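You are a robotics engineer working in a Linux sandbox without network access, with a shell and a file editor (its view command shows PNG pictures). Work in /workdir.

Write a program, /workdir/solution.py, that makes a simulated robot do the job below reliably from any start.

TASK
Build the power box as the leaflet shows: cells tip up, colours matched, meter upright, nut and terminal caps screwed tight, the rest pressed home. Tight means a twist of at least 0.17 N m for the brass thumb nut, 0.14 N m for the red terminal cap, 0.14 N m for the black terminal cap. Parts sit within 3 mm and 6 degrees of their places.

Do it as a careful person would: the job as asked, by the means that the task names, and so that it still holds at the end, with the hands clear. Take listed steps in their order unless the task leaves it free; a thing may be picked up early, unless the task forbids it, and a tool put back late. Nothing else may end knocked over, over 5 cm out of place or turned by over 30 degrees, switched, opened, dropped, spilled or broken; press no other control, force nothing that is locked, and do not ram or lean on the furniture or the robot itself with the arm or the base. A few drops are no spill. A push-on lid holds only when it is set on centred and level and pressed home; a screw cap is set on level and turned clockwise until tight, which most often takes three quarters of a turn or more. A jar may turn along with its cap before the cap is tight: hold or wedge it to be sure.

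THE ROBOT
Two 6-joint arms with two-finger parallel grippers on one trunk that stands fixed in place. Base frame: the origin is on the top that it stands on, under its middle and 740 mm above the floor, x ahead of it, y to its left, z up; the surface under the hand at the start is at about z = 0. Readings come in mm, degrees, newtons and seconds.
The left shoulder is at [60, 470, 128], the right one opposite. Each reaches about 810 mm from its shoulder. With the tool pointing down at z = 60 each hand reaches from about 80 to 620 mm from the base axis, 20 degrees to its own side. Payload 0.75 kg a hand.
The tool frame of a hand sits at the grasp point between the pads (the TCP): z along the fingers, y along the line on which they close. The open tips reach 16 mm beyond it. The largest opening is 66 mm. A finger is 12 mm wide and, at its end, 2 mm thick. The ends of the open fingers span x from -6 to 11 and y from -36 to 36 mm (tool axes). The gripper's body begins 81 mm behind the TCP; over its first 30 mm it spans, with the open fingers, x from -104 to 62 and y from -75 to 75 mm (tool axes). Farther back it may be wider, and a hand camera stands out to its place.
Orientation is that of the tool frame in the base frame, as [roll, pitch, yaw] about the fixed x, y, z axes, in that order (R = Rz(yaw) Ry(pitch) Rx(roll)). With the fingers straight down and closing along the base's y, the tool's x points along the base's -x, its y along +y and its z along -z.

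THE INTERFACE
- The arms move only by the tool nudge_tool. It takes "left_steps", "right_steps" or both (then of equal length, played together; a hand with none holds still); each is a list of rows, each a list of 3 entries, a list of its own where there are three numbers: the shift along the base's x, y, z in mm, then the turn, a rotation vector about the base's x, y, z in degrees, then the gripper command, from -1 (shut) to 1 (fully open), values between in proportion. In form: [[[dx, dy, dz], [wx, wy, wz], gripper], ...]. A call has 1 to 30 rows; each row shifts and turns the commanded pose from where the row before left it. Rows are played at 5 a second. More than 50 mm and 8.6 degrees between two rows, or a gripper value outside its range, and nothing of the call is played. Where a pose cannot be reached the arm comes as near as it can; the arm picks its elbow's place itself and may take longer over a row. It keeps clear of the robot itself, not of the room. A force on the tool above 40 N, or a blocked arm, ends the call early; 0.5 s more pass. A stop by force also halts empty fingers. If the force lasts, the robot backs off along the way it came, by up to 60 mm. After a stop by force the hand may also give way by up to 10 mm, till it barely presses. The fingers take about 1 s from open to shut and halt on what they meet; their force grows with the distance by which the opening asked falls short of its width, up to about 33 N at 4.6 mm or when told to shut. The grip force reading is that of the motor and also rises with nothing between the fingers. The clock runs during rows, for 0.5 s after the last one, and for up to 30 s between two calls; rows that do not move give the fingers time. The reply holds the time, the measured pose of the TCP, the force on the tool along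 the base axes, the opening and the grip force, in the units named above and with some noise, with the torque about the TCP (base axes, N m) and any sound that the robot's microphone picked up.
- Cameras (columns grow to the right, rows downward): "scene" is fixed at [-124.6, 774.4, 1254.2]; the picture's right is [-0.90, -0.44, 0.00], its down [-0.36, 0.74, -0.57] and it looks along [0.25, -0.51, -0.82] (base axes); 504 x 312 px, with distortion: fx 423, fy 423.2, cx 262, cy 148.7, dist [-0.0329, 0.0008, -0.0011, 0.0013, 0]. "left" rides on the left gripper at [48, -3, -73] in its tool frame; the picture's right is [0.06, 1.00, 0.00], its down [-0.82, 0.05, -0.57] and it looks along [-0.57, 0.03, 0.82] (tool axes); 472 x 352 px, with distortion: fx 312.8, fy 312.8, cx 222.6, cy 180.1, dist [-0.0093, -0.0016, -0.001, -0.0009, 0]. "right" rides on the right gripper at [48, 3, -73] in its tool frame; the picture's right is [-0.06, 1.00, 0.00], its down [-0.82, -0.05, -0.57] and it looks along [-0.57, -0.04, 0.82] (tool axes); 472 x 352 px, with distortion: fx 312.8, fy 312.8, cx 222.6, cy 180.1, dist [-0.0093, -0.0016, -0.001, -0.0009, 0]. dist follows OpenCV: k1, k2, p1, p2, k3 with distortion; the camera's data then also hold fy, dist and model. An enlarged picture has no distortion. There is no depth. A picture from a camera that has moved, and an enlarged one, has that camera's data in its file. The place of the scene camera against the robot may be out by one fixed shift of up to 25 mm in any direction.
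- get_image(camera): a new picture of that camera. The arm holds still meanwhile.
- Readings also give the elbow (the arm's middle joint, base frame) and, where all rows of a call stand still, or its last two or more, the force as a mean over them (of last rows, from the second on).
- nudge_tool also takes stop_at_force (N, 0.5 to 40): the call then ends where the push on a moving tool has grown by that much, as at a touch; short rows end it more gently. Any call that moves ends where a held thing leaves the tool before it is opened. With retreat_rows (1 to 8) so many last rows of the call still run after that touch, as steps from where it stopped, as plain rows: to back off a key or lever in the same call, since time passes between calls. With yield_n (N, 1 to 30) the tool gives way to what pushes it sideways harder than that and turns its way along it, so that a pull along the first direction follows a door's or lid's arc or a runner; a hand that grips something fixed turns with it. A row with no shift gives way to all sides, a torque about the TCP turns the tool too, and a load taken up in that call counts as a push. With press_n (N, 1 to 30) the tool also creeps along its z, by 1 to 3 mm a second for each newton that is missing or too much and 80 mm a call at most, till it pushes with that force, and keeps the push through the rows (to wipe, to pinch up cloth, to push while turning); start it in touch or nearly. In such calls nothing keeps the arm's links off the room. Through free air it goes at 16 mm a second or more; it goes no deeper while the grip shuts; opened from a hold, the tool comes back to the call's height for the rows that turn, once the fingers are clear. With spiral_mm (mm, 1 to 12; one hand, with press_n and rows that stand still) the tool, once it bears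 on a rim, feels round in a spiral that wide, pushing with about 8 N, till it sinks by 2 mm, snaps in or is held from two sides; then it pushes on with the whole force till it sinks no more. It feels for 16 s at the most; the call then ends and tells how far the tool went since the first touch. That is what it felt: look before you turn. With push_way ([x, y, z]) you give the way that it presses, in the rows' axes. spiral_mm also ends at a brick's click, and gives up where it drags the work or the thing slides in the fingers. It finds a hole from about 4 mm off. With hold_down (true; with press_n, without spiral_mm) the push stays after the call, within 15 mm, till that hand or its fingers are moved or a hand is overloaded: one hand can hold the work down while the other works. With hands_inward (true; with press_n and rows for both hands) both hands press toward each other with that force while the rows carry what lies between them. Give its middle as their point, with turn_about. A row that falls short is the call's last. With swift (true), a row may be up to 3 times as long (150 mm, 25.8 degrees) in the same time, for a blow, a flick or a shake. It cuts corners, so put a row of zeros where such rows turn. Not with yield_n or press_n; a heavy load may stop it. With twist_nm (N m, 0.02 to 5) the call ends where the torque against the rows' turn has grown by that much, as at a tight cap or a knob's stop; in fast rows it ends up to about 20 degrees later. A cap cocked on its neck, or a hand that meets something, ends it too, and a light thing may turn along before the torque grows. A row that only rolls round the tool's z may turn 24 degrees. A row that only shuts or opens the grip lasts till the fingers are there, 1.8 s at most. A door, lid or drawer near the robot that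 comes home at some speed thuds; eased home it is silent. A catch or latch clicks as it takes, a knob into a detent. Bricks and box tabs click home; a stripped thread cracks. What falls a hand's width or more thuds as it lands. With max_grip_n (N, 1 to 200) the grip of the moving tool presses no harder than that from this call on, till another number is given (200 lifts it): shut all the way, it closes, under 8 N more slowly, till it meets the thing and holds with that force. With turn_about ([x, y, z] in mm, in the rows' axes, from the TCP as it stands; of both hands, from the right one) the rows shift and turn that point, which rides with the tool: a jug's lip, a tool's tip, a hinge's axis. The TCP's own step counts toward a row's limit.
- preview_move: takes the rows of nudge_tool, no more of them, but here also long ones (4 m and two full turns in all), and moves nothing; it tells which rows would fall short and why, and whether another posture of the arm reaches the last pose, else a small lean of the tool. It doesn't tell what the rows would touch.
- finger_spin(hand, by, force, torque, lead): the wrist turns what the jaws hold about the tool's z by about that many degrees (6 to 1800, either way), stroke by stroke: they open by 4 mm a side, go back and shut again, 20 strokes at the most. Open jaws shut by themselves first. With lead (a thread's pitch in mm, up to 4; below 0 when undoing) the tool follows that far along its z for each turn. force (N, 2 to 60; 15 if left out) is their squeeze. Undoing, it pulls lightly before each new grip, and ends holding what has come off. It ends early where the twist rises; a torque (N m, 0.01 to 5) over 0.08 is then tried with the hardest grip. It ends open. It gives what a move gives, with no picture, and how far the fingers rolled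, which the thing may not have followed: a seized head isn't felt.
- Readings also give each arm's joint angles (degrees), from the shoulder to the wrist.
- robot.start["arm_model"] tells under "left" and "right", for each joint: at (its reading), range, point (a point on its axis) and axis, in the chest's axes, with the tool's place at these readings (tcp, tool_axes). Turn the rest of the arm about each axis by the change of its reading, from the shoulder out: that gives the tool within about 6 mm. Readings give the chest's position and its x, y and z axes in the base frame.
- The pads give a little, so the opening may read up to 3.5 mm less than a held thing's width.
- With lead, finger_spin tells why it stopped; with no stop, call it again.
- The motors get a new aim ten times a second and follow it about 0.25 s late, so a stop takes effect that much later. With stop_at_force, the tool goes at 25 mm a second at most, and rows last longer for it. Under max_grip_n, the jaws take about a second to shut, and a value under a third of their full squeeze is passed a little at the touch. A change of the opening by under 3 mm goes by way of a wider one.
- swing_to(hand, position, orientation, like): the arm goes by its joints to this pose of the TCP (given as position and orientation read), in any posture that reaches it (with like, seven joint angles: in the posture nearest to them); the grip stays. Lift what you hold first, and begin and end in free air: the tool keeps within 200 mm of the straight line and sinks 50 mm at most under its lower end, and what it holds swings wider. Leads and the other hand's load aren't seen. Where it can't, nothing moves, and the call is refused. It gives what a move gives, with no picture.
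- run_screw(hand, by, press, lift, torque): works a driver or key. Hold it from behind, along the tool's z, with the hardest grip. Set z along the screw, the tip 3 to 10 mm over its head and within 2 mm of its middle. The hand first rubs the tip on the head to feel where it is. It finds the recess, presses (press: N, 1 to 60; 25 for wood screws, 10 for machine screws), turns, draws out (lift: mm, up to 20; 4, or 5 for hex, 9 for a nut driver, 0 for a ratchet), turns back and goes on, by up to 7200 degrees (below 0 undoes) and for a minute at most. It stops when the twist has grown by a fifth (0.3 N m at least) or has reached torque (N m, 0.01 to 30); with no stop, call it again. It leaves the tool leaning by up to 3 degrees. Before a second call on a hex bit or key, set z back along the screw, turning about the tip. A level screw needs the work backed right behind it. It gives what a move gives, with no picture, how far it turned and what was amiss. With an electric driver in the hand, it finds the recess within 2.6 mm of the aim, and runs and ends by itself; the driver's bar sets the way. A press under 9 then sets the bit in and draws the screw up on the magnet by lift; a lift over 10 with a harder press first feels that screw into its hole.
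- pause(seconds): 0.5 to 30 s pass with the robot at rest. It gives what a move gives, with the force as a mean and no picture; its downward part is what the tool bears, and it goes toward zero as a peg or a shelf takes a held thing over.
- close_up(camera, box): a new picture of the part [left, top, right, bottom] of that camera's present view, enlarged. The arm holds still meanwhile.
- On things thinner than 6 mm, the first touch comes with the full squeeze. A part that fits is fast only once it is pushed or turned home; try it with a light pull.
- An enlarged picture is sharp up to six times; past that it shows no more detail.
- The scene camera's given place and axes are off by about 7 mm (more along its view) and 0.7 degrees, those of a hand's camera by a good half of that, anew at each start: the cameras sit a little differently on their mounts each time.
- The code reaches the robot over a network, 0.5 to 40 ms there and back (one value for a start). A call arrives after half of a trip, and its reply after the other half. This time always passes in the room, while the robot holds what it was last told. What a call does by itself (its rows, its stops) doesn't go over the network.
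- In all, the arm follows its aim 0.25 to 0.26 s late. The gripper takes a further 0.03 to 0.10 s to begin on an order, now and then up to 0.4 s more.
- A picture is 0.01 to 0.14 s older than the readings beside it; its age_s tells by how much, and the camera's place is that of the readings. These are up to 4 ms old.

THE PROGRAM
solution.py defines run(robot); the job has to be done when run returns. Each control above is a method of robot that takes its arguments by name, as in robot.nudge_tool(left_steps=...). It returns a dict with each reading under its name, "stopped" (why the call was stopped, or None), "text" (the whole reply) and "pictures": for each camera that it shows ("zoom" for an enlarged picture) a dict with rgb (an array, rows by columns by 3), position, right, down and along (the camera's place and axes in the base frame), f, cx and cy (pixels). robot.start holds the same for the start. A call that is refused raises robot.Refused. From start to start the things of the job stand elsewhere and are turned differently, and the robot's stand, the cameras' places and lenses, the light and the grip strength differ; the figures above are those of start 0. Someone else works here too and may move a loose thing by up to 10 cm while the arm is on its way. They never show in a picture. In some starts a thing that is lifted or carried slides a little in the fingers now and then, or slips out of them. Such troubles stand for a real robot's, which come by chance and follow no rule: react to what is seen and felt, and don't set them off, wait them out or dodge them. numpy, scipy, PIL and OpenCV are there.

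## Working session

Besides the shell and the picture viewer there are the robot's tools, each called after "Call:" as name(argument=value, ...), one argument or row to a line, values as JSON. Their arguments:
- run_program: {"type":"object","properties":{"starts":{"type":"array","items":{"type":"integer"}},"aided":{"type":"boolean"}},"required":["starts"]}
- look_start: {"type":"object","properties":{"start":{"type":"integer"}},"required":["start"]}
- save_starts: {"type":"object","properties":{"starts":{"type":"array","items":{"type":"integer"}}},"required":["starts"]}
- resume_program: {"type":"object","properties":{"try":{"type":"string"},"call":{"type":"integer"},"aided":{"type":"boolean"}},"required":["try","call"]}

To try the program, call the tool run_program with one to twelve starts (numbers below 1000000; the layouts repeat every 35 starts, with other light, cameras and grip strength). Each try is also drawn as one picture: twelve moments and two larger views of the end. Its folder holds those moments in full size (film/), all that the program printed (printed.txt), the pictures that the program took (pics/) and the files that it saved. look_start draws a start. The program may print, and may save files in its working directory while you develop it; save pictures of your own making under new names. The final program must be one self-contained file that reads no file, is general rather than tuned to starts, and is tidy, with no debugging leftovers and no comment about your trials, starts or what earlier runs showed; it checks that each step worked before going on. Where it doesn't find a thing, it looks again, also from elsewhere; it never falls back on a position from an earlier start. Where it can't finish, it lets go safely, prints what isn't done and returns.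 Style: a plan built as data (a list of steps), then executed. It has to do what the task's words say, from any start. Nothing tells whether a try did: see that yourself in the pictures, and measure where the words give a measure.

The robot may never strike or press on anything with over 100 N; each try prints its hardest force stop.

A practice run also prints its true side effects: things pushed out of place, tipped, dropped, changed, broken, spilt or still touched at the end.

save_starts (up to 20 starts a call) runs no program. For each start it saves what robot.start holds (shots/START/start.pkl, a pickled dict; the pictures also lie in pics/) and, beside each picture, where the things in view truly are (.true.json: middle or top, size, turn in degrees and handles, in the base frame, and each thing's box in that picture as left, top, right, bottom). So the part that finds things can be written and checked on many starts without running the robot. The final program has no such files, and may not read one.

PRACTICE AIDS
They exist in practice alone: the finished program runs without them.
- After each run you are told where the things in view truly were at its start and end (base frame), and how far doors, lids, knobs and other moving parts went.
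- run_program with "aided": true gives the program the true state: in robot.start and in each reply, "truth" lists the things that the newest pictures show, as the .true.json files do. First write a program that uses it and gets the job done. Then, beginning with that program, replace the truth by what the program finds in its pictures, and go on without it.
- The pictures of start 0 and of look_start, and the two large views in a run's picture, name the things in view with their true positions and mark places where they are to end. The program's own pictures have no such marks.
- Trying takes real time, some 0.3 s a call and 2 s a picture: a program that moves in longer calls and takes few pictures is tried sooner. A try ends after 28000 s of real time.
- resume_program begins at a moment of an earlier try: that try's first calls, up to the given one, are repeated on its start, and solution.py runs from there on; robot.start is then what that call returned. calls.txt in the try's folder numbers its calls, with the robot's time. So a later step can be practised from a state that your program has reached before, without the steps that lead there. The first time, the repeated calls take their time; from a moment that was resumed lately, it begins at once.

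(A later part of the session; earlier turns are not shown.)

```bash
cd /workdir && cat src/k_scout.py
```

```text
# ---------------------------------------------------------------- looking around

TABLE = np.array([(x, y, 15.0) for x in range(20, 631, 30) for y in range(-740, 561, 30)
                  if 130 < min(math.hypot(x - s[0], y - s[1]) for s in SHOULDER.values()) < 690 and math.hypot(x, y) > 70])
MAP_STEP = 8
MAP = np.moveaxis(np.mgrid[-80:780:MAP_STEP, -900:760:MAP_STEP, :1][..., 0], 0, -1).astype(float)
SMALL = [kind for kind in KINDS.values() if kind.shape.radius < 100]
SURE, LIKELY, PLAUSIBLE = 0.63, 0.5, 0.42


class Scout:
    """Keeps the bench's list of things up to date. Stock tells how many there are of each kind."""

    def __init__(self, bench, stock):
        self.bench, self.arms, self.stock = bench, bench.arms, stock
        self.outlooks = {arm: self.list_outlooks(arm) for arm in self.arms}
        self.refuted, self.misses = [], Counter()

    @staticmethod
    def list_outlooks(arm):
        """Joint positions to look from, the camera's place at each, and which cells of the table it sees well."""
        points = itertools.product((120, 240, 360, 480), arm.side * np.arange(0, 661, 110), [0])
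        q, cameras = map(np.concatenate, zip(*(arm.gazes(np.array(p), (400, 480), (-15, 5, 20)) for p in points)))
        lens, sees = copy.copy(arm.lens), []
        lens.hidden = grown(lens.hidden, 22)
        for lens.camera in cameras:
            rays = TABLE - lens.camera[:3, 3]
            sees.append(lens.shows(lens.project(TABLE), 25) & (unit(rays)[:, 2] < -0.74) & (TABLE[:, 1] * arm.side > -200))
        return q, cameras[:, :3, 3], np.array(sees)

    def tour(self, cells, stations):
        """Takes the cameras around till the cells have been in view, keeping off the stations that were used before.
        Yields a picture from each place."""
        wanted, least = cells.astype(float), 0.015 * cells.sum()
        while True:
            choices = []
            for arm in (arm for arm in self.arms if not arm.held):
                q, eyes, sees = self.outlooks[arm]
                gain = sees @ wanted * np.all([norm(eyes - eye) > 50 for eye in stations], 0)
                worth = gain / (300 + 250 * arm.parked + np.abs(q - arm.q).max(1))
                choices.append((worth.max(), gain[worth.argmax()], arm, worth.argmax()))
            _, gain, arm, best = max(choices, key=lambda choice: choice[0])
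            if gain <= least:
                return
            q, eye, sees = (column[best] for column in self.outlooks[arm])
            stations.append(eye)
            if self.visit(arm, q):
                wanted[sees] = 0
                yield arm.look()

    def visit(self, arm, q, opening=WIDEST):
        arm.grip = opening
        try:
            self.bench.travel(arm, q, rest=1)
        except Failed:
            return False
        return True

    def calibrate(self):
        """Finds the base and calibrates both arms on it; gives the views of the table that were taken."""
        stations, base = [], None
        for view in itertools.chain(*(self.tour(norm(TABLE - [330, 0, 0]) < reach, stations) for reach in (220, 400, 900))):
            view.arm.gains = white_balance([view])
            base = spot_base(Chart(view))
            if base is not None:
                break
        else:
            raise Failed("the base was not found")
        close, views = [], []
        for arm in sorted(self.arms, key=lambda arm: arm.parked):
            options = arm.gazes(base[:3, 3] + 20 * EZ, (330, 420, 520), (10, 25, 40, 55))[0]
            options, chosen, whole = options[np.abs(options[:, 5]) < 120], [arm.q], []
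            for _ in range(5):
                chosen.append(options[np.argmax(np.min([norm((options - q) * [2, 2, 1, 1, 1, 0.6]) for q in chosen], 0))])
            for q, opening in zip(sorted(chosen[1:], key=lambda q: -q[5] * arm.q[5]), (WIDEST, 30, WIDEST, WIDEST, WIDEST)):
                if not self.visit(arm, q, opening):
                    continue
                if opening < WIDEST:
                    whole.append(arm.look())
                    arm.open(WIDEST)
                whole.append(arm.look())
                arm.gains = white_balance(whole)
                spotted = spot_base(Chart(whole[-1]))
                base = base if spotted is None else spotted
                close.append((arm.look(base[:3, 3] + 30 * EZ, 240), base))
            reconcile(arm, whole)
            calibrate_mount(arm, whole)
            views += whole
        base = calibrate_joints(self.arms, [s for s in (sight_base(view, T, True) for view, T in close) if s], base)
        base = calibrate_joints(self.arms, [s for s in (sight_base(view, base, False) for view, _ in close) if s], base)
        LOG("calib", DBG["calib"], PS(base))  #DBG
        self.bench.things = [Thing(KINDS["base"], base)]
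        return [view.arm.adopt(view) for view in views]

    def map_table(self, views):
        """Takes the table's ends for walls, what hides its far side for propped leaflets, and other strangers for heaps."""
        bench, known = self.bench, self.certain()
        space = MAP + np.multiply.outer([0, 20, 40], EZ)[:, None, None]
        paints = np.array([Chart(view, known).at(view.project(np.vstack(space))) for view in views])
        seen, wood, card = (mask.sum(0).reshape(space.shape[:3]) for mask in (paints != UNSEEN, among(WOOD)[paints], among(CARD)[paints]))
        parts = np.vstack([ROBOT_BODY] + [apply(thing.T, thing.shape.cloud) for thing in bench.things
                                          if thing.score > LIKELY or thing.kind not in SMALL])
        explained = cKDTree(parts[:, :2]).query(MAP[..., :2], distance_upper_bound=14)[0] < 14
        regions = ndimage.label(ndimage.binary_opening(wood[0] > 0.1 * seen[0]))[0]
        table = regions == np.bincount(regions[regions > 0]).argmax()
        bench.low[1], bench.high[0] = min(MAP[table, 1].min(), -570), max(MAP[table, 0].max(), 650)
        for arm in self.arms:
            arm.wall = max(arm.wall, (arm.side * (MAP[table, 1] - SHOULDER[arm.hand][1])).max())
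        beyond = ~ndimage.binary_fill_holes(table | explained)
        beyond = beyond[tuple(ndimage.distance_transform_edt((seen[0] == 0) & ~explained, return_indices=True)[1])]
        beyond = ndimage.binary_opening(beyond & (MAP[..., 0] > 430), np.ones((2, 2)))
        height = 2.5 * (MAP[..., 0] - np.maximum.accumulate(np.where(beyond, 0, MAP[..., 0])))
        heaps = ndimage.binary_opening((wood + 0.6 * card < 0.34 * seen) & ~explained & ~beyond, np.ones((1, 2, 2)))
        heaps[2] &= heaps[1]
        clutter = np.vstack([(MAP + height[..., None] * EZ)[beyond & (height < 290)], space[heaps] + 10 * EZ])
        bench.clutter = clutter[(clutter[:, 0] > 0) & (bench.indoors(clutter) > 0)]
        perches = [apply(thing.T, thing.shape.cloud) for thing in bench.things if thing.kind.perches]
        bench.doubtful = np.vstack([MAP[~table & ~explained], *perches])

    def take_stock(self):
        self.map_table(self.calibrate() + self.survey(self.stock, 3))
        for thing in self.bench.things:
            rolls = thing.kind.round and thing.shape is not CELL and thing.T[2, 2] < 0.9
            thing.plain = thing.shape.radius > 45 or (thing.score >= SURE and not rolls and not self.bench.uneven(thing.T[:3, 3]))

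    def ranked(self, name):
        """The things of a kind that are most likely the real ones."""
        return sorted(self.bench.named(name), key=lambda thing: -thing.score)[:self.stock.get(name, 4)]

    def certain(self, *without):
        return [(thing.shape, thing.T) for thing in self.bench.standing(*without)
                if thing.score >= (SURE if thing.kind in SMALL else PLAUSIBLE) and thing in self.ranked(thing.kind.name)]

    def lenience(self, kind):
        """How much less is asked of a sighting after the whole table has shown nothing better."""
        return 0.04 * min(self.misses[kind.name], 3)

    def enter(self, thing):
        """Lists a thing that was seen, unless a better sighting claims its place."""
        if thing and thing.score >= PLAUSIBLE - self.lenience(thing.kind):
            thing.score -= 0.08 * sum(other.kind is thing.kind and clash(other, thing) for other in self.refuted)
            rivals = [other for other in self.bench.standing() if clash(other, thing)]
            weight = {other: other.score + (other.kind not in SMALL) for other in [thing, *rivals]}
            if max(weight, key=weight.get) is thing:
                self.bench.things = [other for other in self.bench.things if other not in rivals] + [thing]

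    def scan(self, view, hood_lost):
        """Lists what a view shows. Small parts are told apart in enlarged pictures."""
        bench, tried = self.bench, []
        for kind in [KINDS["hood"], KINDS["tray"]] + [FALLEN_HOOD] * hood_lost:
            if not any(thing.score > 0.9 for thing in bench.named(kind.name)):
                known = [body for body in self.certain() if body[0] is not kind.shape]
                chart = Chart(view, known)
                for patch, kinds in leads(chart, [kind]):
                    self.enter(identify(bench, [chart], kinds, patch, known))

        def fresh(chart):
            for patch, kinds in leads(chart, SMALL):
                place = chart.view.on_level(patch.pixel, 20)
                if chart.at(patch.pixel[None, None])[0, 0] != UNSEEN and not any(
                        colours == patch.colours and norm(place - other) < 12 for colours, other in tried):
                    yield patch, kinds, place

        for _, _, centre in fresh(Chart(view, self.certain())):
            chart = Chart(view.arm.look(centre, 140), self.certain())
            for patch, kinds, place in fresh(chart):
                tried.append((patch.colours, place))
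                thing = identify(bench, [chart], kinds, patch, self.certain())
                self.enter(thing)
                if thing and thing.score >= SURE:
                    chart.strike(thing.shape, thing.T)

    def survey(self, names, laps, near=None):
        """Looks around, first near a place if one is given, till all parts of these kinds have been seen; gives the views."""
        def missing(level):
            return [name for name in names if sum(thing.score >= level for thing in self.bench.named(name)) < self.stock[name]]

        stations, views, everywhere = [], [], np.ones(len(TABLE), bool)
        rounds = [] if near is None else [norm(TABLE[:, :2] - near[:2]) < reach for reach in (120, 120, 220)]
        for cells in rounds + [everywhere] * laps:
            for view in self.tour(cells, stations):
                self.scan(view, names == ["hood"])
                views.append(view)
                if near is not None and not missing(SURE):
                    break
            if not missing(LIKELY):
                break
        self.misses.update(missing(LIKELY))
        self.bench.things = [thing for thing in self.bench.things if thing in self.ranked(thing.kind.name) or thing.score >= SURE]
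        LOG("survey", len(stations), ["%s %.2f %d,%d%s" % (t.kind.name, t.score, *t.middle[:2], " lying" * int(t.T[2, 2] < .9)) for t in self.bench.things if t.score < 1])  #DBG
        return views

    def circle(self, thing, others, carrier):
        """Charts of a part from above and from two sides. A carrier under it sets their cameras right."""
        bench, charts = self.bench, []
        arm = min(self.arms, key=lambda arm: norm(thing.middle - SHOULDER[arm.hand]) + 100 * arm.parked)
        q, cameras = arm.gazes(thing.middle, (280, 340, 400), range(-30, 46, 15))
        ways = unit(cameras[:, :3, 3] - thing.middle)
        blocked = [np.isfinite(render(others, (corner + thing.middle) / 2, ways)[0]) for corner in apply(thing.T, thing.shape.corners)]
        bother = 0.7 * np.mean(blocked, 0) + norm(cameras[:, :3, 3] - thing.middle) / 3000
        fresh, apart = ways[:, 2], np.ones(len(q))
        for _ in range(3):
            best = np.argmax(fresh - bother - np.abs(q - arm.q).max(1) / 1500)
            fresh = apart = np.minimum(apart, np.minimum(norm(ways - ways[best]), 0.6))
            if self.visit(arm, q[best]):
                view = arm.look(thing.middle, 2 * thing.shape.radius + (110 if carrier else 60))
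                if carrier:
                    found = fit([view], carrier.shape, carrier.T, spread(2, 0.5), bench.bodies(carrier), start=slid(view, carrier.shape, carrier.T, 6)[0])
                    view.camera = carrier.T @ inv(found.T) @ view.camera
                charts.append(Chart(view, others))
        if not charts:
            raise Failed(f"the {thing.kind.name} cannot be looked at")
        return charts

    def study(self, thing, carrier=None):
        """Learns for sure what a part is and how it lies. On a carrier it may be cocked."""
        others = self.certain(thing)
        charts = self.circle(thing, others, carrier)
        hints = [(0, Patch(PAINTS, charts[0].view.project(thing.middle), 0, False), [thing.kind])]
        hints += [(i, patch, kinds) for i, chart in enumerate(charts[:2])
                  for patch, kinds in leads(chart, SMALL if thing.score < SURE else [thing.kind])
                  if norm(chart.view.on_level(patch.pixel, thing.middle[2]) - thing.middle) < 35]
        sightings = [identify(self.bench, charts[i:] + charts[:i], kinds, patch, others) for i, patch, kinds in hints]
        for way in range(0, 360, 60) if carrier else ():
            cocked = moved(thing.T, thing.shape.middle, np.array([0, 0, 8, *rz(way)[:, 0] * 35]))
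            sightings.append(Thing(thing.kind, *examine(charts, thing.kind, cocked, others)[:2]))
        self.confirm(thing, charts, sightings, others)
        thing.plain = True

    def confirm(self, thing, charts, sightings, others, reach=4.0):
        """Gives a part the pose that fits the charts best, unless they show nothing or something else there."""
        before, found = thing.T, examine(charts, thing.kind, thing.T, others, reach)
        score = found.score + 0.06 if thing.plain or thing.kind not in SMALL else found.score * (0.45 + 0.55 * found.share)
        best = max((other for other in [Thing(thing.kind, found.T, score), *sightings] if other and norm(other.middle - thing.middle) < 40),
                   key=lambda other: other.score, default=Thing(thing.kind, before, 0.0))
        LOG("  locate" if thing.plain else "  STUDY", thing.kind.name, "view", charts[0].view.number, found.score, found.share, "known", thing.score, "best", best.kind.name, best.score, change_between(before, best.T, thing.shape.middle), PS(best.T))  #DBG
        DBG["best"] = [FIT(chart.view, best.kind, best.T) for chart in charts] and best  #DBG
        if best.kind is not thing.kind or best.score < np.clip(1 - thing.score, 0.38, 0.47) - self.lenience(thing.kind):
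            self.refuted += [thing] * (not thing.plain)
            raise Lost(thing, "is not where it was seen")
        alike = (best.T @ pose(rz(turn)) for turn in range(0, 360, thing.kind.period))
        thing.T, thing.score = min(alike, key=lambda T: norm(gap(before, T)[1])), max(thing.score, best.score, SURE)

    def search(self, name):
        """Looks the whole table over anew for a kind of part of which none is left in the list."""
        if self.misses[name] > 5:
            raise Failed(f"no {name} was found")
        self.bench.things = [thing for thing in self.bench.things
                             if thing.carrier or thing.kind not in SMALL or (thing.score >= SURE and self.misses[name] < 3)]
        self.survey([name], 2)

    def recover(self, thing):
        """Finds a thing again that is not where it was."""
        if thing.shape is BASE or (thing.shape is HOOD and thing.carrier):
            return self.follow_base(thing)
        self.bench.things = [other for other in self.bench.things if other is not thing]
        self.survey([thing.kind.name], 1, thing.middle)

    def follow_base(self, carrier):
        """Finds the base with all that is built onto it, by the edges of the base or of its hood."""
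        bench, stations = self.bench, []
        parts = [prism for thing in bench.things if thing.carrier is carrier for prism in thing.shape.placed(*thing.own[:3, 3])[:2]]
        whole = Shape(*carrier.shape.prisms, *parts)
        for reach in (100, 100, 150, 150, 250):
            for view in self.tour(norm(TABLE[:, :2] - carrier.T[:2, 3]) < reach, stations):
                chart = Chart(view)
                T = max((chart.match(whole, carrier.T @ pose(rz(turn)), 130) for turn in range(-48, 49, 6)),
                        key=lambda match: match.score).T
                close, others = view.arm.look(apply(T, whole.middle), 260), [(Shape(*parts), T)] if parts else []
                T = max((slid(close, carrier.shape, T @ pose(rz(turn)), 15, others) for turn in range(-6, 7, 2)),
                        key=lambda found: found[1])[0]
                found = fit([close], carrier.shape, T, spread((10, 10, 3), (0.3, 0.3, 3)), others, reaches=(8, 5, 3))
                LOG("follow", close.number, found.score, PS(found.T), "was", PS(carrier.T))  #DBG
                if found.score > 0.4:
                    carrier.T = found.T
                    return
        raise Lost(carrier, "was not found again")
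```

```bash
cd /workdir && cat src/j_find.py src/g_kinds.py
```

```text
# ---------------------------------------------------------------- finding things in pictures

def among(*colours):
    """A table that tells of each paint whether it is one of these."""
    return np.isin(np.arange(UNSEEN + 1), [PAINTS.index(colour) for colour in colours])


def paint_credits():
    """By paint expected (last row: just outside a thing) and paint seen: the credit won and the credit at stake."""
    won, stake = np.eye(UNSEEN + 2, UNSEEN + 1), np.ones((UNSEEN + 2, UNSEEN + 1))
    for expected, seen, credit in ((GREEN, OLIVE, 0.9), (BLACK, WHITE, 0.6), (WHITE, BLACK, 0.4), (WHITE, CARD, 0.5),
                                   (RED, ORANGE, 0.3), (ORANGE, RED, 0.3), (ORANGE, YELLOW, 0.3), (YELLOW, ORANGE, 0.4),
                                   (BLUE, BLACK, 0.6), (GREEN, BLACK, 0.4), (OLIVE, BLACK, 0.4), (CARD, WOOD, 0.3),
                                   (GREEN, CARD, 0.4)):
        won[PAINTS.index(expected), PAINTS.index(seen)] = credit
    stake[:PAINTS.index(BLACK), PAINTS.index(WHITE)] = 0.3  # glints and lettering
    stake[-1] = 0.6 * ~GROUND
    won[UNSEEN], stake[UNSEEN] = 0.5 * among(*NEUTRAL), 0.5  # bare metal
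    stake[:, UNSEEN] = 0
    return won, stake


GROUND = among(WOOD, CARD)
SHADES = {GREY: (), BLACK: (BLUE,), None: (), OLIVE: (OLIVE, GREEN), ORANGE: (ORANGE, RED)}
CREDIT, STAKE = paint_credits()
MIRROR_CREDIT = CREDIT + 0.5 * np.outer([*among(WHITE), 0], among(WOOD))  # polished faces show the table
SMOKE_CREDIT = CREDIT + 0.9 * np.outer([*among(CARD), 0], among(*NEUTRAL))  # and smoked ones what lies behind them
FACE = square(0, 32, 0.5)
Patch = namedtuple("Patch", "colours pixel area cut")
Match = namedtuple("Match", "T score share")


def white_balance(views):
    """The gains that give the table top, which fills most of the views, its own colour."""
    rgb = np.concatenate([view.smooth[::5, ::5][view.hidden[::5, ::5] == 0] for view in views])
    light, hue = tone(rgb)[:, 0], tone(rgb)[:, 1:]
    wood = (hue > [0.12, 0.26]).all(1) & (light > 4)
    for width in (0.12, 0.07):
        wood = (norm(hue - np.median(hue[wood], 0)) < width) & (light > 4)
    return WOOD / np.median(rgb[wood & (light >= np.percentile(light[wood], 40))], 0)


def grown(mask, pixels):
    return cv2.dilate(mask.astype(np.uint8), cv2.getStructuringElement(cv2.MORPH_ELLIPSE, (2 * pixels + 1,) * 2)) > 0


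class Chart:
    """A view sorted by paint, from which the things that are known get struck."""

    def __init__(self, view, known=()):
        self.view, self.eye = view, view.camera[:3, 3]
        self.paints = np.where(view.hidden, UNSEEN, paint(view.smooth * view.arm.gains)).astype(np.uint8)
        self.fringe = grown(np.pad(view.hidden[1:-1, 1:-1], 1, constant_values=1), 3)
        for shape, T in known:
            self.strike(shape, T)

    def at(self, pixels):
        return cv2.remap(self.paints, pixels.astype(np.float32), None, cv2.INTER_NEAREST, borderValue=UNSEEN)

    def strike(self, shape, T):
        """Blanks a thing out; of one so large that a part may lie on it, only the paints that may be its own."""
        corners = self.view.project(apply(T, shape.corners))
        (left, top), (right, bottom) = np.clip([corners.min(0) - 9, corners.max(0) + 9], 0, self.view.size).astype(int)
        part = self.paints[top:bottom, left:right]
        if not part.size:
            return
        rays = self.view.rays(np.dstack(np.meshgrid(range(left, right, 2), range(top, bottom, 2))) + 0.5)
        depth, hit, _ = shape.cast(apply(inv(T), self.eye), rays.reshape(-1, 3) @ T[:3, :3])
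        for colour in {prism.colour for prism in shape.prisms} - {CARD}:
            covered = np.isfinite(depth) & np.array([prism.colour == colour for prism in shape.prisms])[hit]
            covered = cv2.resize(covered.reshape(rays.shape[:2]).astype(np.uint8), part.shape[::-1])
            own = among(*NEUTRAL, *SHADES.get(colour, PAINTS) if shape.radius > 45 else PAINTS)
            part[grown(covered, int(1.5 + 2 * self.view.scale(T[:3, 3]))) & own[part]] = UNSEEN

    def patches(self, colours):
        """Each patch of these colours: its middle pixel, its area in square mm, and whether the view cuts it."""
        mask = cv2.erode(among(*colours)[self.paints].astype(np.uint8), np.ones((2, 2)))
        bridge = int(1 + 3 * self.view.scale(self.view.on_level(self.view.size / 2, 20)))
        v, u = np.nonzero(mask)
        owner = cv2.connectedComponents(grown(mask, bridge).astype(np.uint8))[1][v, u] - 1
        counts = np.bincount(owner)
        middles = np.column_stack([np.bincount(owner, u), np.bincount(owner, v)]) / counts[:, None] - 0.5
        return [Patch(colours, pixel, count / self.view.scale(self.view.on_level(pixel, 20)) ** 2, cut > 0.03 * count)
                for pixel, count, cut in zip(middles, counts, np.bincount(owner, self.fringe[v, u]))]

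    def match(self, shape, T, reach, patch=None):
        """Slides a body by up to reach mm to where its paints agree best, after laying its marks on a patch.
        Gives the pose, the agreement from 0 to 1, and the share of the body that is in view."""
        view, middle = self.view, apply(T, shape.middle)
        scale, centre = view.scale(middle), view.project(middle)
        stride = max(1.0, shape.radius * scale / 17)
        half, slack = int(1.2 * shape.radius * scale / stride) + 5, int(reach * scale / stride) + 1
        if not np.all(np.abs(centre - view.size / 2) < view.size / 2 + half * stride / 2):
            return Match(T, 0.0, 0.0)
        grid = square(centre, half, stride)
        depth, colour, _ = render([(shape, T)], self.eye, view.rays(grid.reshape(-1, 2)))
        inside, expected = np.isfinite(depth).reshape(grid.shape[:2]), paint(colour).reshape(grid.shape[:2])
        expected[grown(inside, 5) & ~grown(inside, 1)] = UNSEEN + 1
        marked = among(*patch.colours)[np.minimum(expected, UNSEEN)] if patch else inside
        if not marked.any():
            return Match(T, 0.0, 0.0)
        centre = centre + patch.pixel - grid[marked].mean(0) if patch else centre
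        counted = expected != UNSEEN
        seen = np.lib.stride_tricks.sliding_window_view(self.at(square(centre, half + slack, stride)), inside.shape)
        pairs = expected[counted].astype(np.intp) * (UNSEEN + 1) + seen[:, :, counted]
        credit = MIRROR_CREDIT if shape is CHARGER else SMOKE_CREDIT if shape is HOOD and T[2, 2] < 0.5 else CREDIT
        scores = credit.take(pairs).sum(-1) / (STAKE.take(pairs).sum(-1) + 0.1 * inside.sum())
        row, column = np.unravel_index(scores.argmax(), scores.shape)
        place = view.on_level(centre + (np.array([column, row]) - slack) * stride, middle[2])
        return Match(shift(*(place - middle)) @ T, 1.1 * scores.max(), np.mean(seen[row, column][inside] != UNSEEN))


def guesses(charts, kind, patch, floors):
    """The poses of a part whose paints best explain a patch of the first chart, each with what speaks against it beforehand."""
    matches = []
    for (rank, R), floor in itertools.product(enumerate(kind.rests), floors):
        place = charts[0].view.on_level(patch.pixel, apply(kind.resting(R, 0, 0, floor), kind.shape.middle)[2])
        doubt = 0.03 * rank + 0.02 * floors.index(floor) * (len(charts) == 1)
        for yaw in range(0, kind.period if abs(R[2, 2]) > 0.5 else 360, 10 if kind.shape.radius > 45 else 15):
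            match = charts[0].match(kind.shape, kind.resting(rz(yaw) @ R, *place[:2], floor), kind.shape.radius / 5, patch)
            score = np.mean([match.score] + [chart.match(kind.shape, match.T, 4).score for chart in charts[1:]])
            matches.append(((rank, floor, yaw // 60), (score - 2 * doubt, doubt, match.T)))
    best, rivals = dict(sorted(matches, key=lambda entry: entry[1][0])), Counter()
    for (rank, _, _), (score, doubt, T) in sorted(best.items(), key=lambda entry: -entry[1][0]):
        yield score - 0.05 * rivals[rank] - 0.005 * sum(rivals.values()), doubt, kind, T
        rivals[rank] += 1


def examine(charts, kind, T, others, reach=4.0, uneven=False):
    """Fits a part of this kind near a pose and scores how well its paints and edges agree.
    Seen from several sides, it may also lie askew or at another height."""
    views, shape, matches = [chart.view for chart in charts], kind.shape, []
    tilt = 3 if uneven or np.abs(T[2, :3]).max() < 0.996 else 1
    trials = [(slid(views[0], shape, T, far, others)[0], spread((8 + reach, 8 + reach, 0.7 * tilt), (tilt, tilt, 12)), 0.0)
              for far in np.arange(reach, 0, -5)]
    if len(views) > 1:
        ray = views[0].camera[:3, 3] - apply(T, shape.middle)
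        start = max((shift(*ray * rise / ray[2]) @ trials[0][0] for rise in range(-12, 25, 4)), key=lambda raised: sum(
            chart.match(shape, raised, 2).score + slid(chart.view, shape, raised, 3, others)[1] for chart in charts[1:]))
        trials += [(moved(start, shape.middle, np.array([0, 0, 0, *lean, 0])), spread(15, 15), 0.04)
                   for lean in ((0, 0), (18, 0), (-18, 0), (0, 18), (0, -18))]
    for start, prior, doubt in trials:
        found = fit(views, shape, T, prior, others, reaches=(14, 10, 6, 3) if doubt else (10, 6, 3), start=start, pitch=5)
        if kind.dial and found.score > 0.2:
            found = fit(views, shape, dialled(views[0], kind, found.T), prior, others, reaches=(5, 3), pitch=5)
        edges = found.score if len(views) == 1 else np.mean(
            [fit([view], shape, found.T, spread(0.5, 0.3), others, reaches=(5, 3), pitch=5).score for view in views])
        paints, share = np.mean([chart.match(shape, found.T, 0)[1:] for chart in charts], 0)
        DBG.setdefault("alt", []).append((kind.name, found.T, paints, edges, share))  #DBG
        sunk = max(0.0, -4 - apply(found.T, shape.creases(10)[:, :3])[:, 2].min())
        matches.append(Match(found.T, 0.4 * paints + 0.6 * edges - doubt - sunk / 60, share))
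    return max(matches, key=lambda match: match.score)


def fine_print(rgb):
    """The small detail of a picture of a face, which outlasts shadows and glare."""
    tones = tone(cv2.GaussianBlur(rgb, (0, 0), 1.4))
    return np.clip((tones - cv2.GaussianBlur(tones, (0, 0), 4)) * np.float32([1, 2, 1]), -0.3, 0.3) * (norm(FACE) < 14.5)[..., None]


@functools.lru_cache
def dial_marks(kind):
    """The points of a dial's face, the turns that it may have, and its fine print after each."""
    face = np.dstack([FACE, np.full(FACE.shape[:2], kind.shape.high[2])]).reshape(-1, 3)
    marks = fine_print(kind.dial.colours[kind.dial.cast(1e4 * EZ, face - 1e4 * EZ)[1].reshape(FACE.shape[:2])])
    turns = [rz(turn - kind.period / 2) for turn in range(0, kind.period, 2)]
    return face, turns, np.array([sample(marks, 2 * (FACE[3:-3, 3:-3] @ R[:2, :2] - FACE[0, 0])) for R in turns])


def dialled(view, kind, T):
    """The pose of a round part, turned till the marks on its face lie where the view shows them."""
    face, turns, marks = dial_marks(kind)
    pixels = view.project(apply(T, face))
    seen = fine_print(sample(view.smooth, pixels.reshape(FACE.shape))) * view.shows(pixels).reshape(*FACE.shape[:2], 1)
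    windows = np.lib.stride_tricks.sliding_window_view(seen, marks.shape[1:]).reshape(-1, marks[0].size)
    return T @ pose(turns[(windows @ marks.reshape(len(marks), -1).T).max(0).argmax()])


def identify(bench, charts, kinds, patch, others):
    """The part and pose that best explain a patch of the first chart; None if there is none."""
    floors = bench.floors(charts[0].view, patch.pixel)
    options = sorted((guess for kind in kinds for guess in guesses(charts, kind, patch, [*kind.perches, *floors])),
                     key=lambda guess: -guess[0])
    things = []
    for score, doubt, kind, T in options[:min(6 * len(kinds), 11)]:
        if score > max(0.3, options[0][0] - 0.33):
            found = examine(charts, kind, T, others, uneven=bench.uneven(T[:3, 3]))
            things.append(Thing(kind, found.T, found.score * (0.45 + 0.55 * found.share) - doubt))
    return max(things, key=lambda thing: thing.score, default=None)


def leads(chart, kinds):
    """The patches that lie on the table and could be parts of these kinds, each with the kinds that suit it."""
    found = []
    for colours in sorted({colours for kind in kinds for colours in kind.marks}, key=lambda colours: (BLACK in colours, -len(colours))):
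        for patch in chart.patches(colours):
            place = chart.view.on_level(patch.pixel, 20)
            suited = [kind for kind in kinds if colours in kind.marks and 0.06 < patch.area / kind.shape.radius ** 2 < 3.5
                      and (patch.area > 6000 if kind.shape.radius > 100 else not patch.cut)]
            around = chart.at(square(patch.pixel, 6, (20 + patch.area ** 0.5) * chart.view.scale(place) / 6))
            foreign = np.sum(~GROUND[around] & (around != UNSEEN))
            if suited and foreign < max(3 * GROUND[around].sum(), 0.2 * around.size) and norm(TABLE - place).min() < 150:
                found.append((patch, suited))
    return found


def clash(a, b):
    """Whether two things claim the same place."""
    margin = 4 if a.kind in SMALL and b.kind in SMALL else 20 * (a.kind is b.kind)
    return any(p.shape.distance(apply(inv(p.T), [q.middle]))[0] < margin for p, q in ((a, b), (b, a))
               if (p.shape is TRAY) == (q.shape is TRAY))


def spot_base(chart):
    """The base, told by its row of red, blue and yellow sockets; None where it does not show."""
    reds, blues, yellows = ([chart.view.on_level(patch.pixel, 34) for patch in chart.patches([colour]) if 60 < patch.area < 1800]
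                            for colour in (RED, BLUE, YELLOW))
    matches = [chart.match(BASE, pose(rz(heading(yellow - red) + turn), blue) @ shift(-27, 27, -34), 10)
               for red, blue, yellow in itertools.product(reds, blues, yellows)
               if 28 < norm(yellow - red) < 58 and norm((red + yellow) / 2 - blue) < 10 for turn in range(-20, 21, 5)]
    best = max((m for m in matches if m.score > 0.6 and m.share > 0.4), key=lambda m: m.score, default=None)
    return best and best.T


# ---------------------------------------------------------------- how the parts can be held and laid down

Grip = namedtuple("Grip", "axis width point cost")
Grasps = namedtuple("Grasps", "poses widths costs")

ROUND = 15
UPRIGHT, OVERTURNED, ON_FACE, ON_SIDE = np.eye(3), ry(180), ry(90), rx(90)


class Kind:
    """A sort of part. Patches of the colours in marks give it away, and it looks the same after a turn by period.
    It may be found upright or as in falls, also raised to its perches. A dial is its shape with the marks on its face."""

    def __init__(self, name, shape, marks, period=360, grips=(), falls=(), perches=(), dial=None):
        self.name, self.shape, self.marks, self.period, self.grips = name, shape, marks, period, grips
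        self.rests, self.perches = [UPRIGHT, *falls], perches
        self.stands = [R for R in self.rests if R is not OVERTURNED and not (R is UPRIGHT and shape is CHARGER)]
        self.round, self.dial = shape.prisms[0].round, dial

    def shaky(self, R):
        """Tells whether the part may tip from its blade, or roll off, when it is laid down so."""
        return self.shape.prisms[1].a < 2 if R is UPRIGHT else self.round

    def resting(self, R, x, y, floor=0.0):
        """The pose with the part's middle over a place and its lowest point on the floor."""
        middle = R @ self.shape.middle
        return pose(R, (x - middle[0], y - middle[1], floor - (self.shape.corners @ R[2]).min()))

    def grasps(self):
        """Tool poses in the part's frame, in families whose members differ by the part's symmetry."""
        poses, widths, costs = [], [], []
        for grip in self.grips:
            first = -EZ if abs(grip.axis[2]) < 0.5 else EX
            turns = range(0, self.period, 15) if self.round else (0,)
            sides = (1,) if self.round or (self.period < 360 and abs(grip.axis[2]) < 0.5) else (1, -1)
            for turn, side, lean, (bite, extra) in itertools.product(turns, sides, (-4, 4, *range(0, 360, 9)),
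                                                                     ((5, 0), (2, 3), (-0.5, 7))):
                y, z = grip.axis * side, rot(grip.axis * lean) @ first
                shallow = self.round and bite * norm(z[:2]) + 5 * abs(z[2]) < 4.2
                if shallow or (self.shape is HOOD and z[2] > -0.4):
                    continue
                poses.append(pose(rz(turn)) @ pose(np.column_stack([np.cross(y, z), y, z]), grip.point) @ shift(-PAD[0], 0, bite - TIP))
                widths.append(grip.width)
                costs.append(grip.cost + extra)
        spins = np.array([pose(rz(a)) for a in range(0, 360, self.period)])
        return Grasps(spins @ np.array(poses)[:, None], np.array(widths), np.array(costs))


def across(axis, width, *heights, cost=0.0):
    """Grips on the part's axis at some heights, the best first."""
    return [Grip(axis, width, EZ * z, cost + rank) for rank, z in enumerate(heights)]


NEUTRAL = (BLACK, WHITE)
KINDS = {kind.name: kind for kind in (
    Kind("base", BASE, []),
    Kind("tray", TRAY, [(CARD,)]),
    Kind("hood", HOOD, [(OLIVE,)], 360, across(EX, 12, 127)),
    Kind("cell", CELL, [(GREEN, OLIVE)], ROUND, across(EY, 18, 51, 56, 60), falls=[ON_FACE]),
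    Kind("plate", PLATE, [(ORANGE,)], 180, across(EY, 60, 6.5), perches=[10]),
    Kind("nut", NUT, [(YELLOW,)], ROUND, across(EY, 25, 10.5), falls=[ON_FACE, OVERTURNED]),
    Kind("wider nut", WIDER_NUT, [(YELLOW,)], ROUND),
    *[Kind(f"{name} fuse", fuse_shape(colour), [(colour,)], 180,
           across(EX, 9, 23, 27) + across(EY, 29, 23, 27, cost=1) + across(EZ, 33, 16.5, cost=5),
           falls=[ON_FACE, ON_SIDE, OVERTURNED]) for name, (_, colour) in FUSE_PLACES.items()],
    Kind("relay", RELAY, [NEUTRAL, (BLACK,)], 90, across(EY, 25, 24, 29), falls=[ON_FACE, OVERTURNED]),
    Kind("charger", CHARGER, [(GREEN, OLIVE), NEUTRAL], 180,
         [Grip(EX, 16, np.array([0, y, 42]), abs(y) / 10) for y in (0, -14, 14)]
         + [Grip(EZ, 55, np.array([0, y, 27.5]), abs(y) / 10) for y in (0, -14, 14)],
         falls=[ON_FACE, ON_SIDE, OVERTURNED]),
    Kind("knob", KNOB, [(ORANGE,)], ROUND, across(EY, 22, 10.5), falls=[ON_FACE]),
    Kind("outlet", OUTLET, [(BLUE,)], 180, across(EY, 36, 21), falls=[ON_FACE, OVERTURNED], dial=OUTLET),
    Kind("meter", METER, [NEUTRAL], 360, across(EY, 36, 21), falls=[ON_FACE, OVERTURNED], dial=DIAL),
    Kind("red cap", cap_shape(RED), [(RED,)], ROUND, across(EY, 24, 10), falls=[ON_FACE]),
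    Kind("black cap", cap_shape(BLACK), [NEUTRAL, (BLACK,)], ROUND, across(EY, 24, 10), falls=[ON_FACE]))}
FALLEN_HOOD = Kind("hood", HOOD, [(CARD,), (CARD, OLIVE, *NEUTRAL)], 360, across(EX, 12, 129))
FALLEN_HOOD.rests = [ON_SIDE, ON_SIDE.T]


class Thing:
    """One part. Once it is built in, its pose is relative to what carries it. Plain means that its pose is beyond doubt."""

    def __init__(self, kind, T, score=1.0):
        self.kind, self.shape, self.own, self.carrier, self.score, self.plain = kind, kind.shape, T, None, score, False

    @property
    def T(self):
        return self.own if self.carrier is None else self.carrier.T @ self.own

    @T.setter
    def T(self, T):
        if self.carrier is None:
            self.own = T
        else:
            self.carrier.T = T @ inv(self.own)

    @property
    def middle(self):
        return apply(self.T, self.shape.middle)
```

```bash
cd /workdir && sed -n 1,330p src/l_skills.py
```

```text
# ---------------------------------------------------------------- taking, carrying and laying down

class Handler:
    def __init__(self, bench, scout):
        self.bench, self.scout, self.shunned, self.latest, self.portraits = bench, scout, [], None, []

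    def locate(self, arm, thing):
        """Checks a loose part from close by; tells whether it lies about as was thought."""
        others, before = self.bench.bodies(thing), thing.T
        self.scout.confirm(thing, [Chart(arm.look(thing.middle, 2 * thing.shape.radius + 40), others)], [], others, 12)
        change = change_between(before, thing.T, thing.shape.middle)
        return norm(change[:3]) < 12 and norm(change[3:]) < 12

    def pick(self, thing, leg):
        """Grips a part; tells False if it lies otherwise than the leg was planned for."""
        arm, bench = leg.arm, self.bench
        arm.grip = min(leg.width + 12, WIDEST)
        self.shunned.append((arm, thing.T @ leg.pick))
        bench.travel(arm, arm.joints_for(bench.hover(arm, thing.T @ leg.pick, 40)), rest=1)
        if not self.locate(arm, thing):
            self.shunned.pop()
            return False
        goal = thing.T @ leg.pick
        goal = shift(z=max(0.0, -lowest_point(goal))) @ goal
        arm.follow(arm.line(bench.hover(arm, goal, 30)))
        arm.follow(arm.line(goal @ shift(z=-1)), pace=0.3)
        arm.settle(goal, 0.9, 1.5, 1.2, PAD)
        others = bench.bodies(thing)
        chart = Chart(arm.look(thing.middle, 2 * thing.shape.radius + 6), others)
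        found = max((examine([chart], thing.kind, shift(*arm.tool[:3, :3] @ SIGHT * farther) @ thing.T, others, 2)
                     for farther in (0, -2, 2)), key=lambda match: match.score)
        LOG("  between view", chart.view.number, found.score, found.share, change_between(thing.T, found.T, thing.shape.middle))  #DBG
        FIT(chart.view, thing.kind, found.T)  #DBG
        if found.score < 0.25:
            raise Failed(f"the {thing.kind.name} is not between the fingers")
        thing.T = found.T @ leg.pick @ inv(leg.release)
        arm.open(0)
        LOG("  gripped", arm.opening, "of", leg.width)  #DBG
        if not -4.5 < arm.opening - leg.width < 2:
            arm.open(min(leg.width + 12, WIDEST))
            raise Failed(f"the fingers missed the {thing.kind.name}")
        slip = change_between(np.eye(4), inv(thing.T @ leg.release) @ arm.tool_at(chart.view.q), PAD)
        arm.held, arm.hold, arm.bite = thing, inv(leg.release @ moved(np.eye(4), PAD, slip * [1, 0, 1, 0, 1, 0])), arm.opening
        self.portraits = [Portrait(chart.view, thing.shape, thing.T, others)]
        return True

    def gauge(self, arm):
        """Measures how the part sits in the fingers, in which it may have slid or swivelled; tells whether that worked."""
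        thing, shape, others = arm.held, arm.held.shape, self.bench.bodies()
        view = arm.look(apply(arm.tool @ arm.hold, shape.middle), 2 * shape.radius + 14)
        guess, grip = arm.tool @ arm.hold, arm.tool @ pose(swing(EZ, SIGHT), PAD)
        T, likeness = trace(self.portraits, view, guess, grip, others)
        LOG("  gauge view", view.number, likeness, change_between(inv(grip) @ guess, inv(grip) @ T, apply(inv(arm.hold), PAD)))  #DBG
        if shape.radius > 45:
            found = fit([view], shape, T, spread(1, 0.7), others, reaches=(10, 6, 3))
            T, likeness = found.T, max(likeness, found.score)
        if thing.kind.dial:
            T = fit([view], shape, dialled(view, thing.kind, T), spread(0.1, (0.1, 0.1, 3), T), others, reaches=(6, 3)).T
        FIT(view, thing.kind, T)  #DBG
        if likeness < 0.24:
            return False
        arm.hold, self.portraits[1:] = inv(arm.tool) @ T, [Portrait(view, shape, T, others)]
        return True

    def withdraw(self, arm, distance):
        """Lifts a hand that has a load, and draws an empty one back."""
        way = EZ if arm.held else -arm.tool[:3, 2]
        stations = arm.line(shift(*(way * distance)) @ arm.tool)
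        arm.follow(stations[:1] + [q for q in stations[1:] if arm.leeway(q) > -6], 0.3)

    def put(self, arm, target):
        """Lays the held part down on the table; by feel, if it is not held as the target needs it."""
        thing, bench = arm.held, self.bench
        bench.travel(arm, arm.joints_for(bench.hover(arm, target @ inv(arm.hold), 25)), 1, arm.line(shift(z=25) @ arm.tool))
        if self.gauge(arm) and norm(gap(arm.tool @ arm.hold, target)[1]) < 15:
            goal = target @ inv(arm.hold)
            arm.follow(arm.line(shift(z=7) @ goal), pace=0.3)
            arm.settle(goal, 5, 2, 0.6, apply(arm.hold, thing.shape.middle), sinking=True)
            arm.sink(arm.tool[2, 3] - goal[2, 3] + 3)
        else:
            thing.plain = False
            while lowest_point(arm.tool) > 6 and arm.sink(6):
                pass
        thing.T = pose(target[:3, :3], [*(arm.tool @ arm.hold)[:2, 3], target[2, 3]])
        LOG("  put", PS(arm.tool @ arm.hold), PS(target))  #DBG
        arm.send([arm.q])
        arm.release(12)
        self.withdraw(arm, 40)

    def lay_aside(self, arm):
        """Lays the held part down where its present hold allows it: flat if that can be done."""
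        thing, choices, cloud = arm.held, [], self.bench.cloud()
        if thing.shape is HOOD:
            arm.follow([arm.q, *raised(arm, arm.q, BASE.high[2] + 15)], pace=0.3)
        spins = [pose(rz(spin)) for spin in range(0, 360, 30 if thing.kind.round else thing.kind.period)]
        for (place, room), yaw in itertools.product(free_places(self.bench, thing), range(0, 360, 30)):
            down = pose(rz(yaw) @ DOWN, [*place, 0])
            targets = [(200, shift(z=-lowest_point(down, arm.load)) @ down @ arm.hold)]
            targets += [(40 * (R is not UPRIGHT), thing.kind.resting(rz(yaw) @ R, *place) @ spin) for R in thing.kind.stands for spin in spins]
            for toll, target in targets:
                tool = target @ inv(arm.hold)
                q = arm.joints_for(tool)
                if arm.leeway(q) > 5 and lowest_point(tool) > -1 and abs(tool[2, 1]) < 0.3 and tool[2, 2] < -0.4 and trunk_room(tool) > 20:
                    choices.append((toll + angle(tool[:3, 2], -EZ) + 900 / room + np.abs(q - arm.q).max() / 10, target))
        for _, target in sorted(choices, key=lambda choice: choice[0]):
            if self.bench.room(cloud, target @ inv(arm.hold), arm.opening + 12) > 5:
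                return self.put(arm, target)
        raise Failed(f"there is no place to lay the {thing.kind.name} down")

    def move(self, thing, places):
        """Sets out to carry a part to the first of some poses that one hold can reach; tells whether there was one."""
        for place in places:
            leg = next_leg(self.bench, thing, place, self.shunned)
            if leg.last:
                if self.pick(thing, leg):
                    self.put(leg.arm, place)
                return True
        return False

    def make_room(self, thing, goal, cost):
        """Moves a neighbour aside that hinders the taking of a part; tells whether it did."""
        bench = self.bench
        near = {other: other.shape.distance(apply(inv(other.T), [thing.middle]))[0] for other in bench.standing(thing)
                if other.kind.grips and not other.carrier}
        for other in sorted((other for other in near if near[other] < 130), key=near.get)[:3]:
            if next_leg(bench, thing, goal, self.shunned, [other]).cost + 2 * LEG_COST < cost:
                if self.move(other, places_aside(bench, other, thing)):
                    return True
        return False

    def clear_site(self, site):
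        """Moves a loose part away that would be hard to take once its carrier is in place; tells whether it did."""
        bench, later, carrier = self.bench, copy.copy(self.bench), Thing(site.kind, site.frame)
        later.things = [thing for thing in bench.things if thing.kind is not site.kind] + [carrier]
        for step in (step for step in PLAN if step.onto == site.step.part):
            for thing in (thing for thing in self.scout.ranked(step.part) if thing.carrier is None):
                goal = site.frame @ shift(*step.place)
                later.clear_around(thing, 12)
                if next_leg(later, thing, goal, (), [carrier]).cost + LEG_COST < next_leg(later, thing, goal).cost:
                    bench.clear_around(thing, 12)
                    places = sorted(free_places(bench, thing), key=lambda entry: -entry[1])
                    if self.move(thing, [thing.kind.resting(thing.T[:3, :3], *place) for place, _ in places]):
                        return True
        return False

    def set_upright(self, hood):
        """Takes the fallen hood by its handle, so lightly that it swivels, and tips it up onto its rim."""
        handle = hood.kind.grips[0].point
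        way = [*hood.middle[:2], handle[2]] - apply(hood.T, handle)
        leg = next_leg(self.bench, hood, shift(*way) @ hood.T, self.shunned)
        if not leg.last:
            raise Failed("no hand can set the hood upright")
        if self.pick(hood, leg):
            arm, top, end = leg.arm, shift(z=way[2] + 12) @ leg.arm.tool, shift(*way + 4 * EZ) @ leg.arm.tool
            try:
                arm.send(rest=4, max_grip_n=5)
                arm.follow(arm.line(top) + arm.line(end, top), pace=0.2, rest=2)
            finally:
                arm.release(20)
                arm.send(rest=1, max_grip_n=200)
            self.withdraw(arm, 50)
            self.scout.recover(hood)

    def fetch(self, site):
        """Gets a part into a hand that can bring it to its place, changing the grip on the table if need be."""
        name = site.step.part
        for _ in range(9):
            if self.clear_site(site):
                continue
            loose = [thing for thing in self.scout.ranked(name) if thing.carrier is None]
            if not loose:
                self.scout.search(name)
                continue
            thing = min(loose, key=lambda thing: (thing is not self.latest, thing.T[2, 2] < 0.9, -self.bench.elbow_room(thing)))
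            self.latest = thing
            if not thing.plain and thing.kind in SMALL:
                self.scout.study(thing)
            self.bench.clear_around(thing, 12)
            if thing.kind is FALLEN_HOOD:
                self.set_upright(thing)
                continue
            leg = next_leg(self.bench, thing, site.frame, self.shunned)
            if leg.cost > 3.5 * LEG_COST and self.make_room(thing, site.frame, leg.cost):
                continue
            if leg.arm is None:
                self.bench.clear_around(thing, 35)
                raise Failed(f"no hand can take the {name} to its place")
            if thing.shape is HOOD and leg.last:
                site.come_over(leg.arm, shift(z=25) @ site.frame @ leg.release)
            if self.pick(thing, leg):
                if leg.last:
                    return leg.arm
                self.put(leg.arm, leg.target)
        raise Failed(f"no good hold of the {name} was got")


# ---------------------------------------------------------------- fitting a part into its place

Tap = namedtuple("Tap", "place height pushed drift")


class Site:
    """The place of one part in the box. Heights count from where the part is home."""

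    def __init__(self, handler, step):
        self.handler, self.bench, self.step = handler, handler.bench, step
        self.carrier, self.kind = self.bench.named(step.onto)[0], KINDS[step.part]
        self.thing, self.arm, self.fitter, self.grasp = None, None, None, None
        self.sounds_before, self.turned, self.sure, self.pressed_to = 0, 0.0, False, []

    @property
    def frame(self):
        return self.carrier.T @ shift(*self.step.place)

    def offset(self):
        return inv(self.frame) @ self.arm.tool @ self.arm.hold

    def height(self):
        return self.offset()[2, 3]

    def tool(self, height, aside=(0, 0)):
        return self.frame @ shift(*aside, height) @ inv(self.arm.hold)

    def latched(self):
        return self.step.snaps and "snap" in self.arm.heard[self.sounds_before:]

    def sight(self, strict=False, height=None):
        """Measures where the base or the hood is, as this hand's camera has it. What is already on the hood helps,
        and so does the part itself if its height is given."""
        arm, carrier = self.arm, self.thing if self.thing and self.thing.shape is HOOD else self.carrier
        view, (shape, floor) = arm.look(), (LID, 12) if carrier.shape is HOOD else (BASE, 0)
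        level = rz(heading(carrier.T[:, 0]))
        guess = pose(level, [*(self.frame[:3, 3] - level @ self.step.place)[:2], floor])
        marks = {thing: thing.own[:3, 3] for thing in self.bench.standing(self.thing) if thing.carrier is carrier and shape is LID}
        if height is not None:
            marks[self.thing] = self.step.place + height * EZ
        if marks:
            shape = Shape(*shape.prisms, *[prism for thing, place in marks.items() for prism in thing.shape.placed(*place)[:2]])
        others = self.bench.bodies(carrier, *marks) + ([(arm.held.shape, arm.tool @ arm.hold)] if arm.held else [])
        found = fit([view], shape, guess, spread((3, 3, 1), (0.3, 0.3, 1.5)), others)
        if found.score < 0.45:
            start = max((slid(view, shape, guess @ pose(rz(turn)), 12, others) for turn in (-4, -2, 0, 2, 4)),
                        key=lambda start: start[1])[0]
            again = fit([view], shape, guess, spread((10, 10, 1), (0.3, 0.3, 4)), others, start=start)
            found = max(found, again, key=lambda found: found.score)
        LOG("  sight view", view.number, found.score, found.count, change_between(carrier.T, found.T, self.step.place), PS(found.T))  #DBG
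        FIT(view, carrier.kind, found.T)  #DBG
        if found.count > 40 and found.score > 0.3:
            carrier.T = found.T
        elif found.count > 40 and strict:
            raise Lost(carrier, "has been moved")

    def come_over(self, arm, tool, first=()):
        """Goes to a tool pose over the box, making sure from a safe height that the box is still there."""
        self.arm, q = arm, arm.joints_for(tool)
        for high in raised(arm, q, apply(self.carrier.T, self.carrier.shape.high)[2] + 12)[-1:]:
            self.bench.travel(arm, high, 1, first)
            before, first = self.carrier.T, ()
            self.sight(strict=True)
            q = arm.joints_for(self.carrier.T @ inv(before) @ tool)
        self.bench.travel(arm, q, 1, first)
        self.sight(strict=True)

    def insert(self, arm):
        """Taps the held part down where its hole most likely is, till it goes in and home or sticks fast."""
        self.arm, step, scale, taps = arm, self.step, max(1.0, self.kind.shape.radius / 55), []
        if norm(self.offset()[:3, 3]) > 6 or not self.aligned(self.offset()):
            self.approach()
        hold = arm.hold
        for _ in range(10):
            self.sounds_before = len(arm.heard)
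            self.measure()
            if taps and norm(gap(hold, arm.hold)[1]) > 8:
                raise Failed(f"the {step.part} has turned in the fingers")
            if norm(rotvec(self.offset())) > 9 or norm(self.offset()[:2, 3]) > 12:
                self.approach()
                self.measure()
            point, (aside, rim) = arm.hold[:3, 3], self.next_tap(taps, scale)
            level = min(self.height(), step.depth)
            arm.settle(self.tool(level, aside), 0.55 * scale, 1, 1.2 / scale, point, sinking=True)
            LOG("  over", PS(self.offset()), aside, rim)  #DBG
            WITNESS(self, arm, "over")  #DBG
            arm.sink(self.height() - level + 5)
            drift = self.offset()[:2, 3] - aside
            if self.height() > level - 3.5:
                arm.push(4, point)
            LOG("  SUNK", step.part, len(taps), step.depth - self.height(), PS(self.offset()), "drift", drift)  #DBG
            taps.append(Tap(self.offset()[:2, 3], self.height(), self.height() < rim, drift))
            if len(taps) > 1 and min(tap.height for tap in taps) > step.depth + 7:
                raise Failed(f"something is in the way of the {step.part}")
            if self.height() < rim and self.seat(point, rim):
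                break
            arm.sink(min(self.height() - step.depth - 5, -5))
            if self.height() < min(rim, 6):
                LOG("  STUCK")  #DBG
                arm.send([arm.q])
                break
        else:
            raise Failed(f"the {step.part} did not go in")
        self.turned, self.sure = 0.0, (self.latched() or step.twist > 0) and self.aligned(self.offset())
        self.thing, self.fitter, self.grasp = arm.held, arm, inv(arm.hold)
        self.thing.own, self.thing.carrier, self.thing.score = shift(*step.place), self.carrier, 1.0
        arm.release(4)
        self.handler.withdraw(arm, 45)

    def approach(self):
        arm, depth = self.arm, self.step.depth
        self.check_hold()
        self.come_over(arm, self.bench.hover(arm, self.tool(depth), 25), arm.line(shift(z=25) @ arm.tool))
        self.handler.gauge(arm)
        self.check_hold()
        arm.follow(arm.line(self.tool(max(self.height() - 4, depth + 15))))
        arm.follow(arm.line(self.tool(depth + 7)), pace=0.3)

    def measure(self):
        if not (self.handler.gauge(self.arm) or self.latched()):
            raise Failed(f"the {self.step.part} has turned in the fingers")
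        self.sight()

    def check_hold(self):
        room = self.bench.room(self.bench.cloud(), self.tool(max(0, self.step.depth - 6)), self.arm.opening)
        if room < -4 or self.arm.leeway(self.arm.joints_for(self.tool(0))) < -6 or self.tool(0)[2, 2] > -0.3:
            raise Failed(f"the {self.step.part} cannot be brought to its place as it is held")

    def next_tap(self, taps, scale):
        """From the taps so far: where to aim so as to end at the likeliest place of the hole, and the height under which
        the part is in it. Its distance from the camera is known least well: one that lands too high is farther off."""
        ray = (inv(self.frame) @ self.arm.tool)[:3, :3] @ SIGHT
        excess = np.clip(max([tap.height for tap in taps], default=0) - self.step.depth - 0.5, 0, 3.5)
        rim = self.step.depth + 0.7 * excess - (1.2 if self.step.snaps else 3)
```

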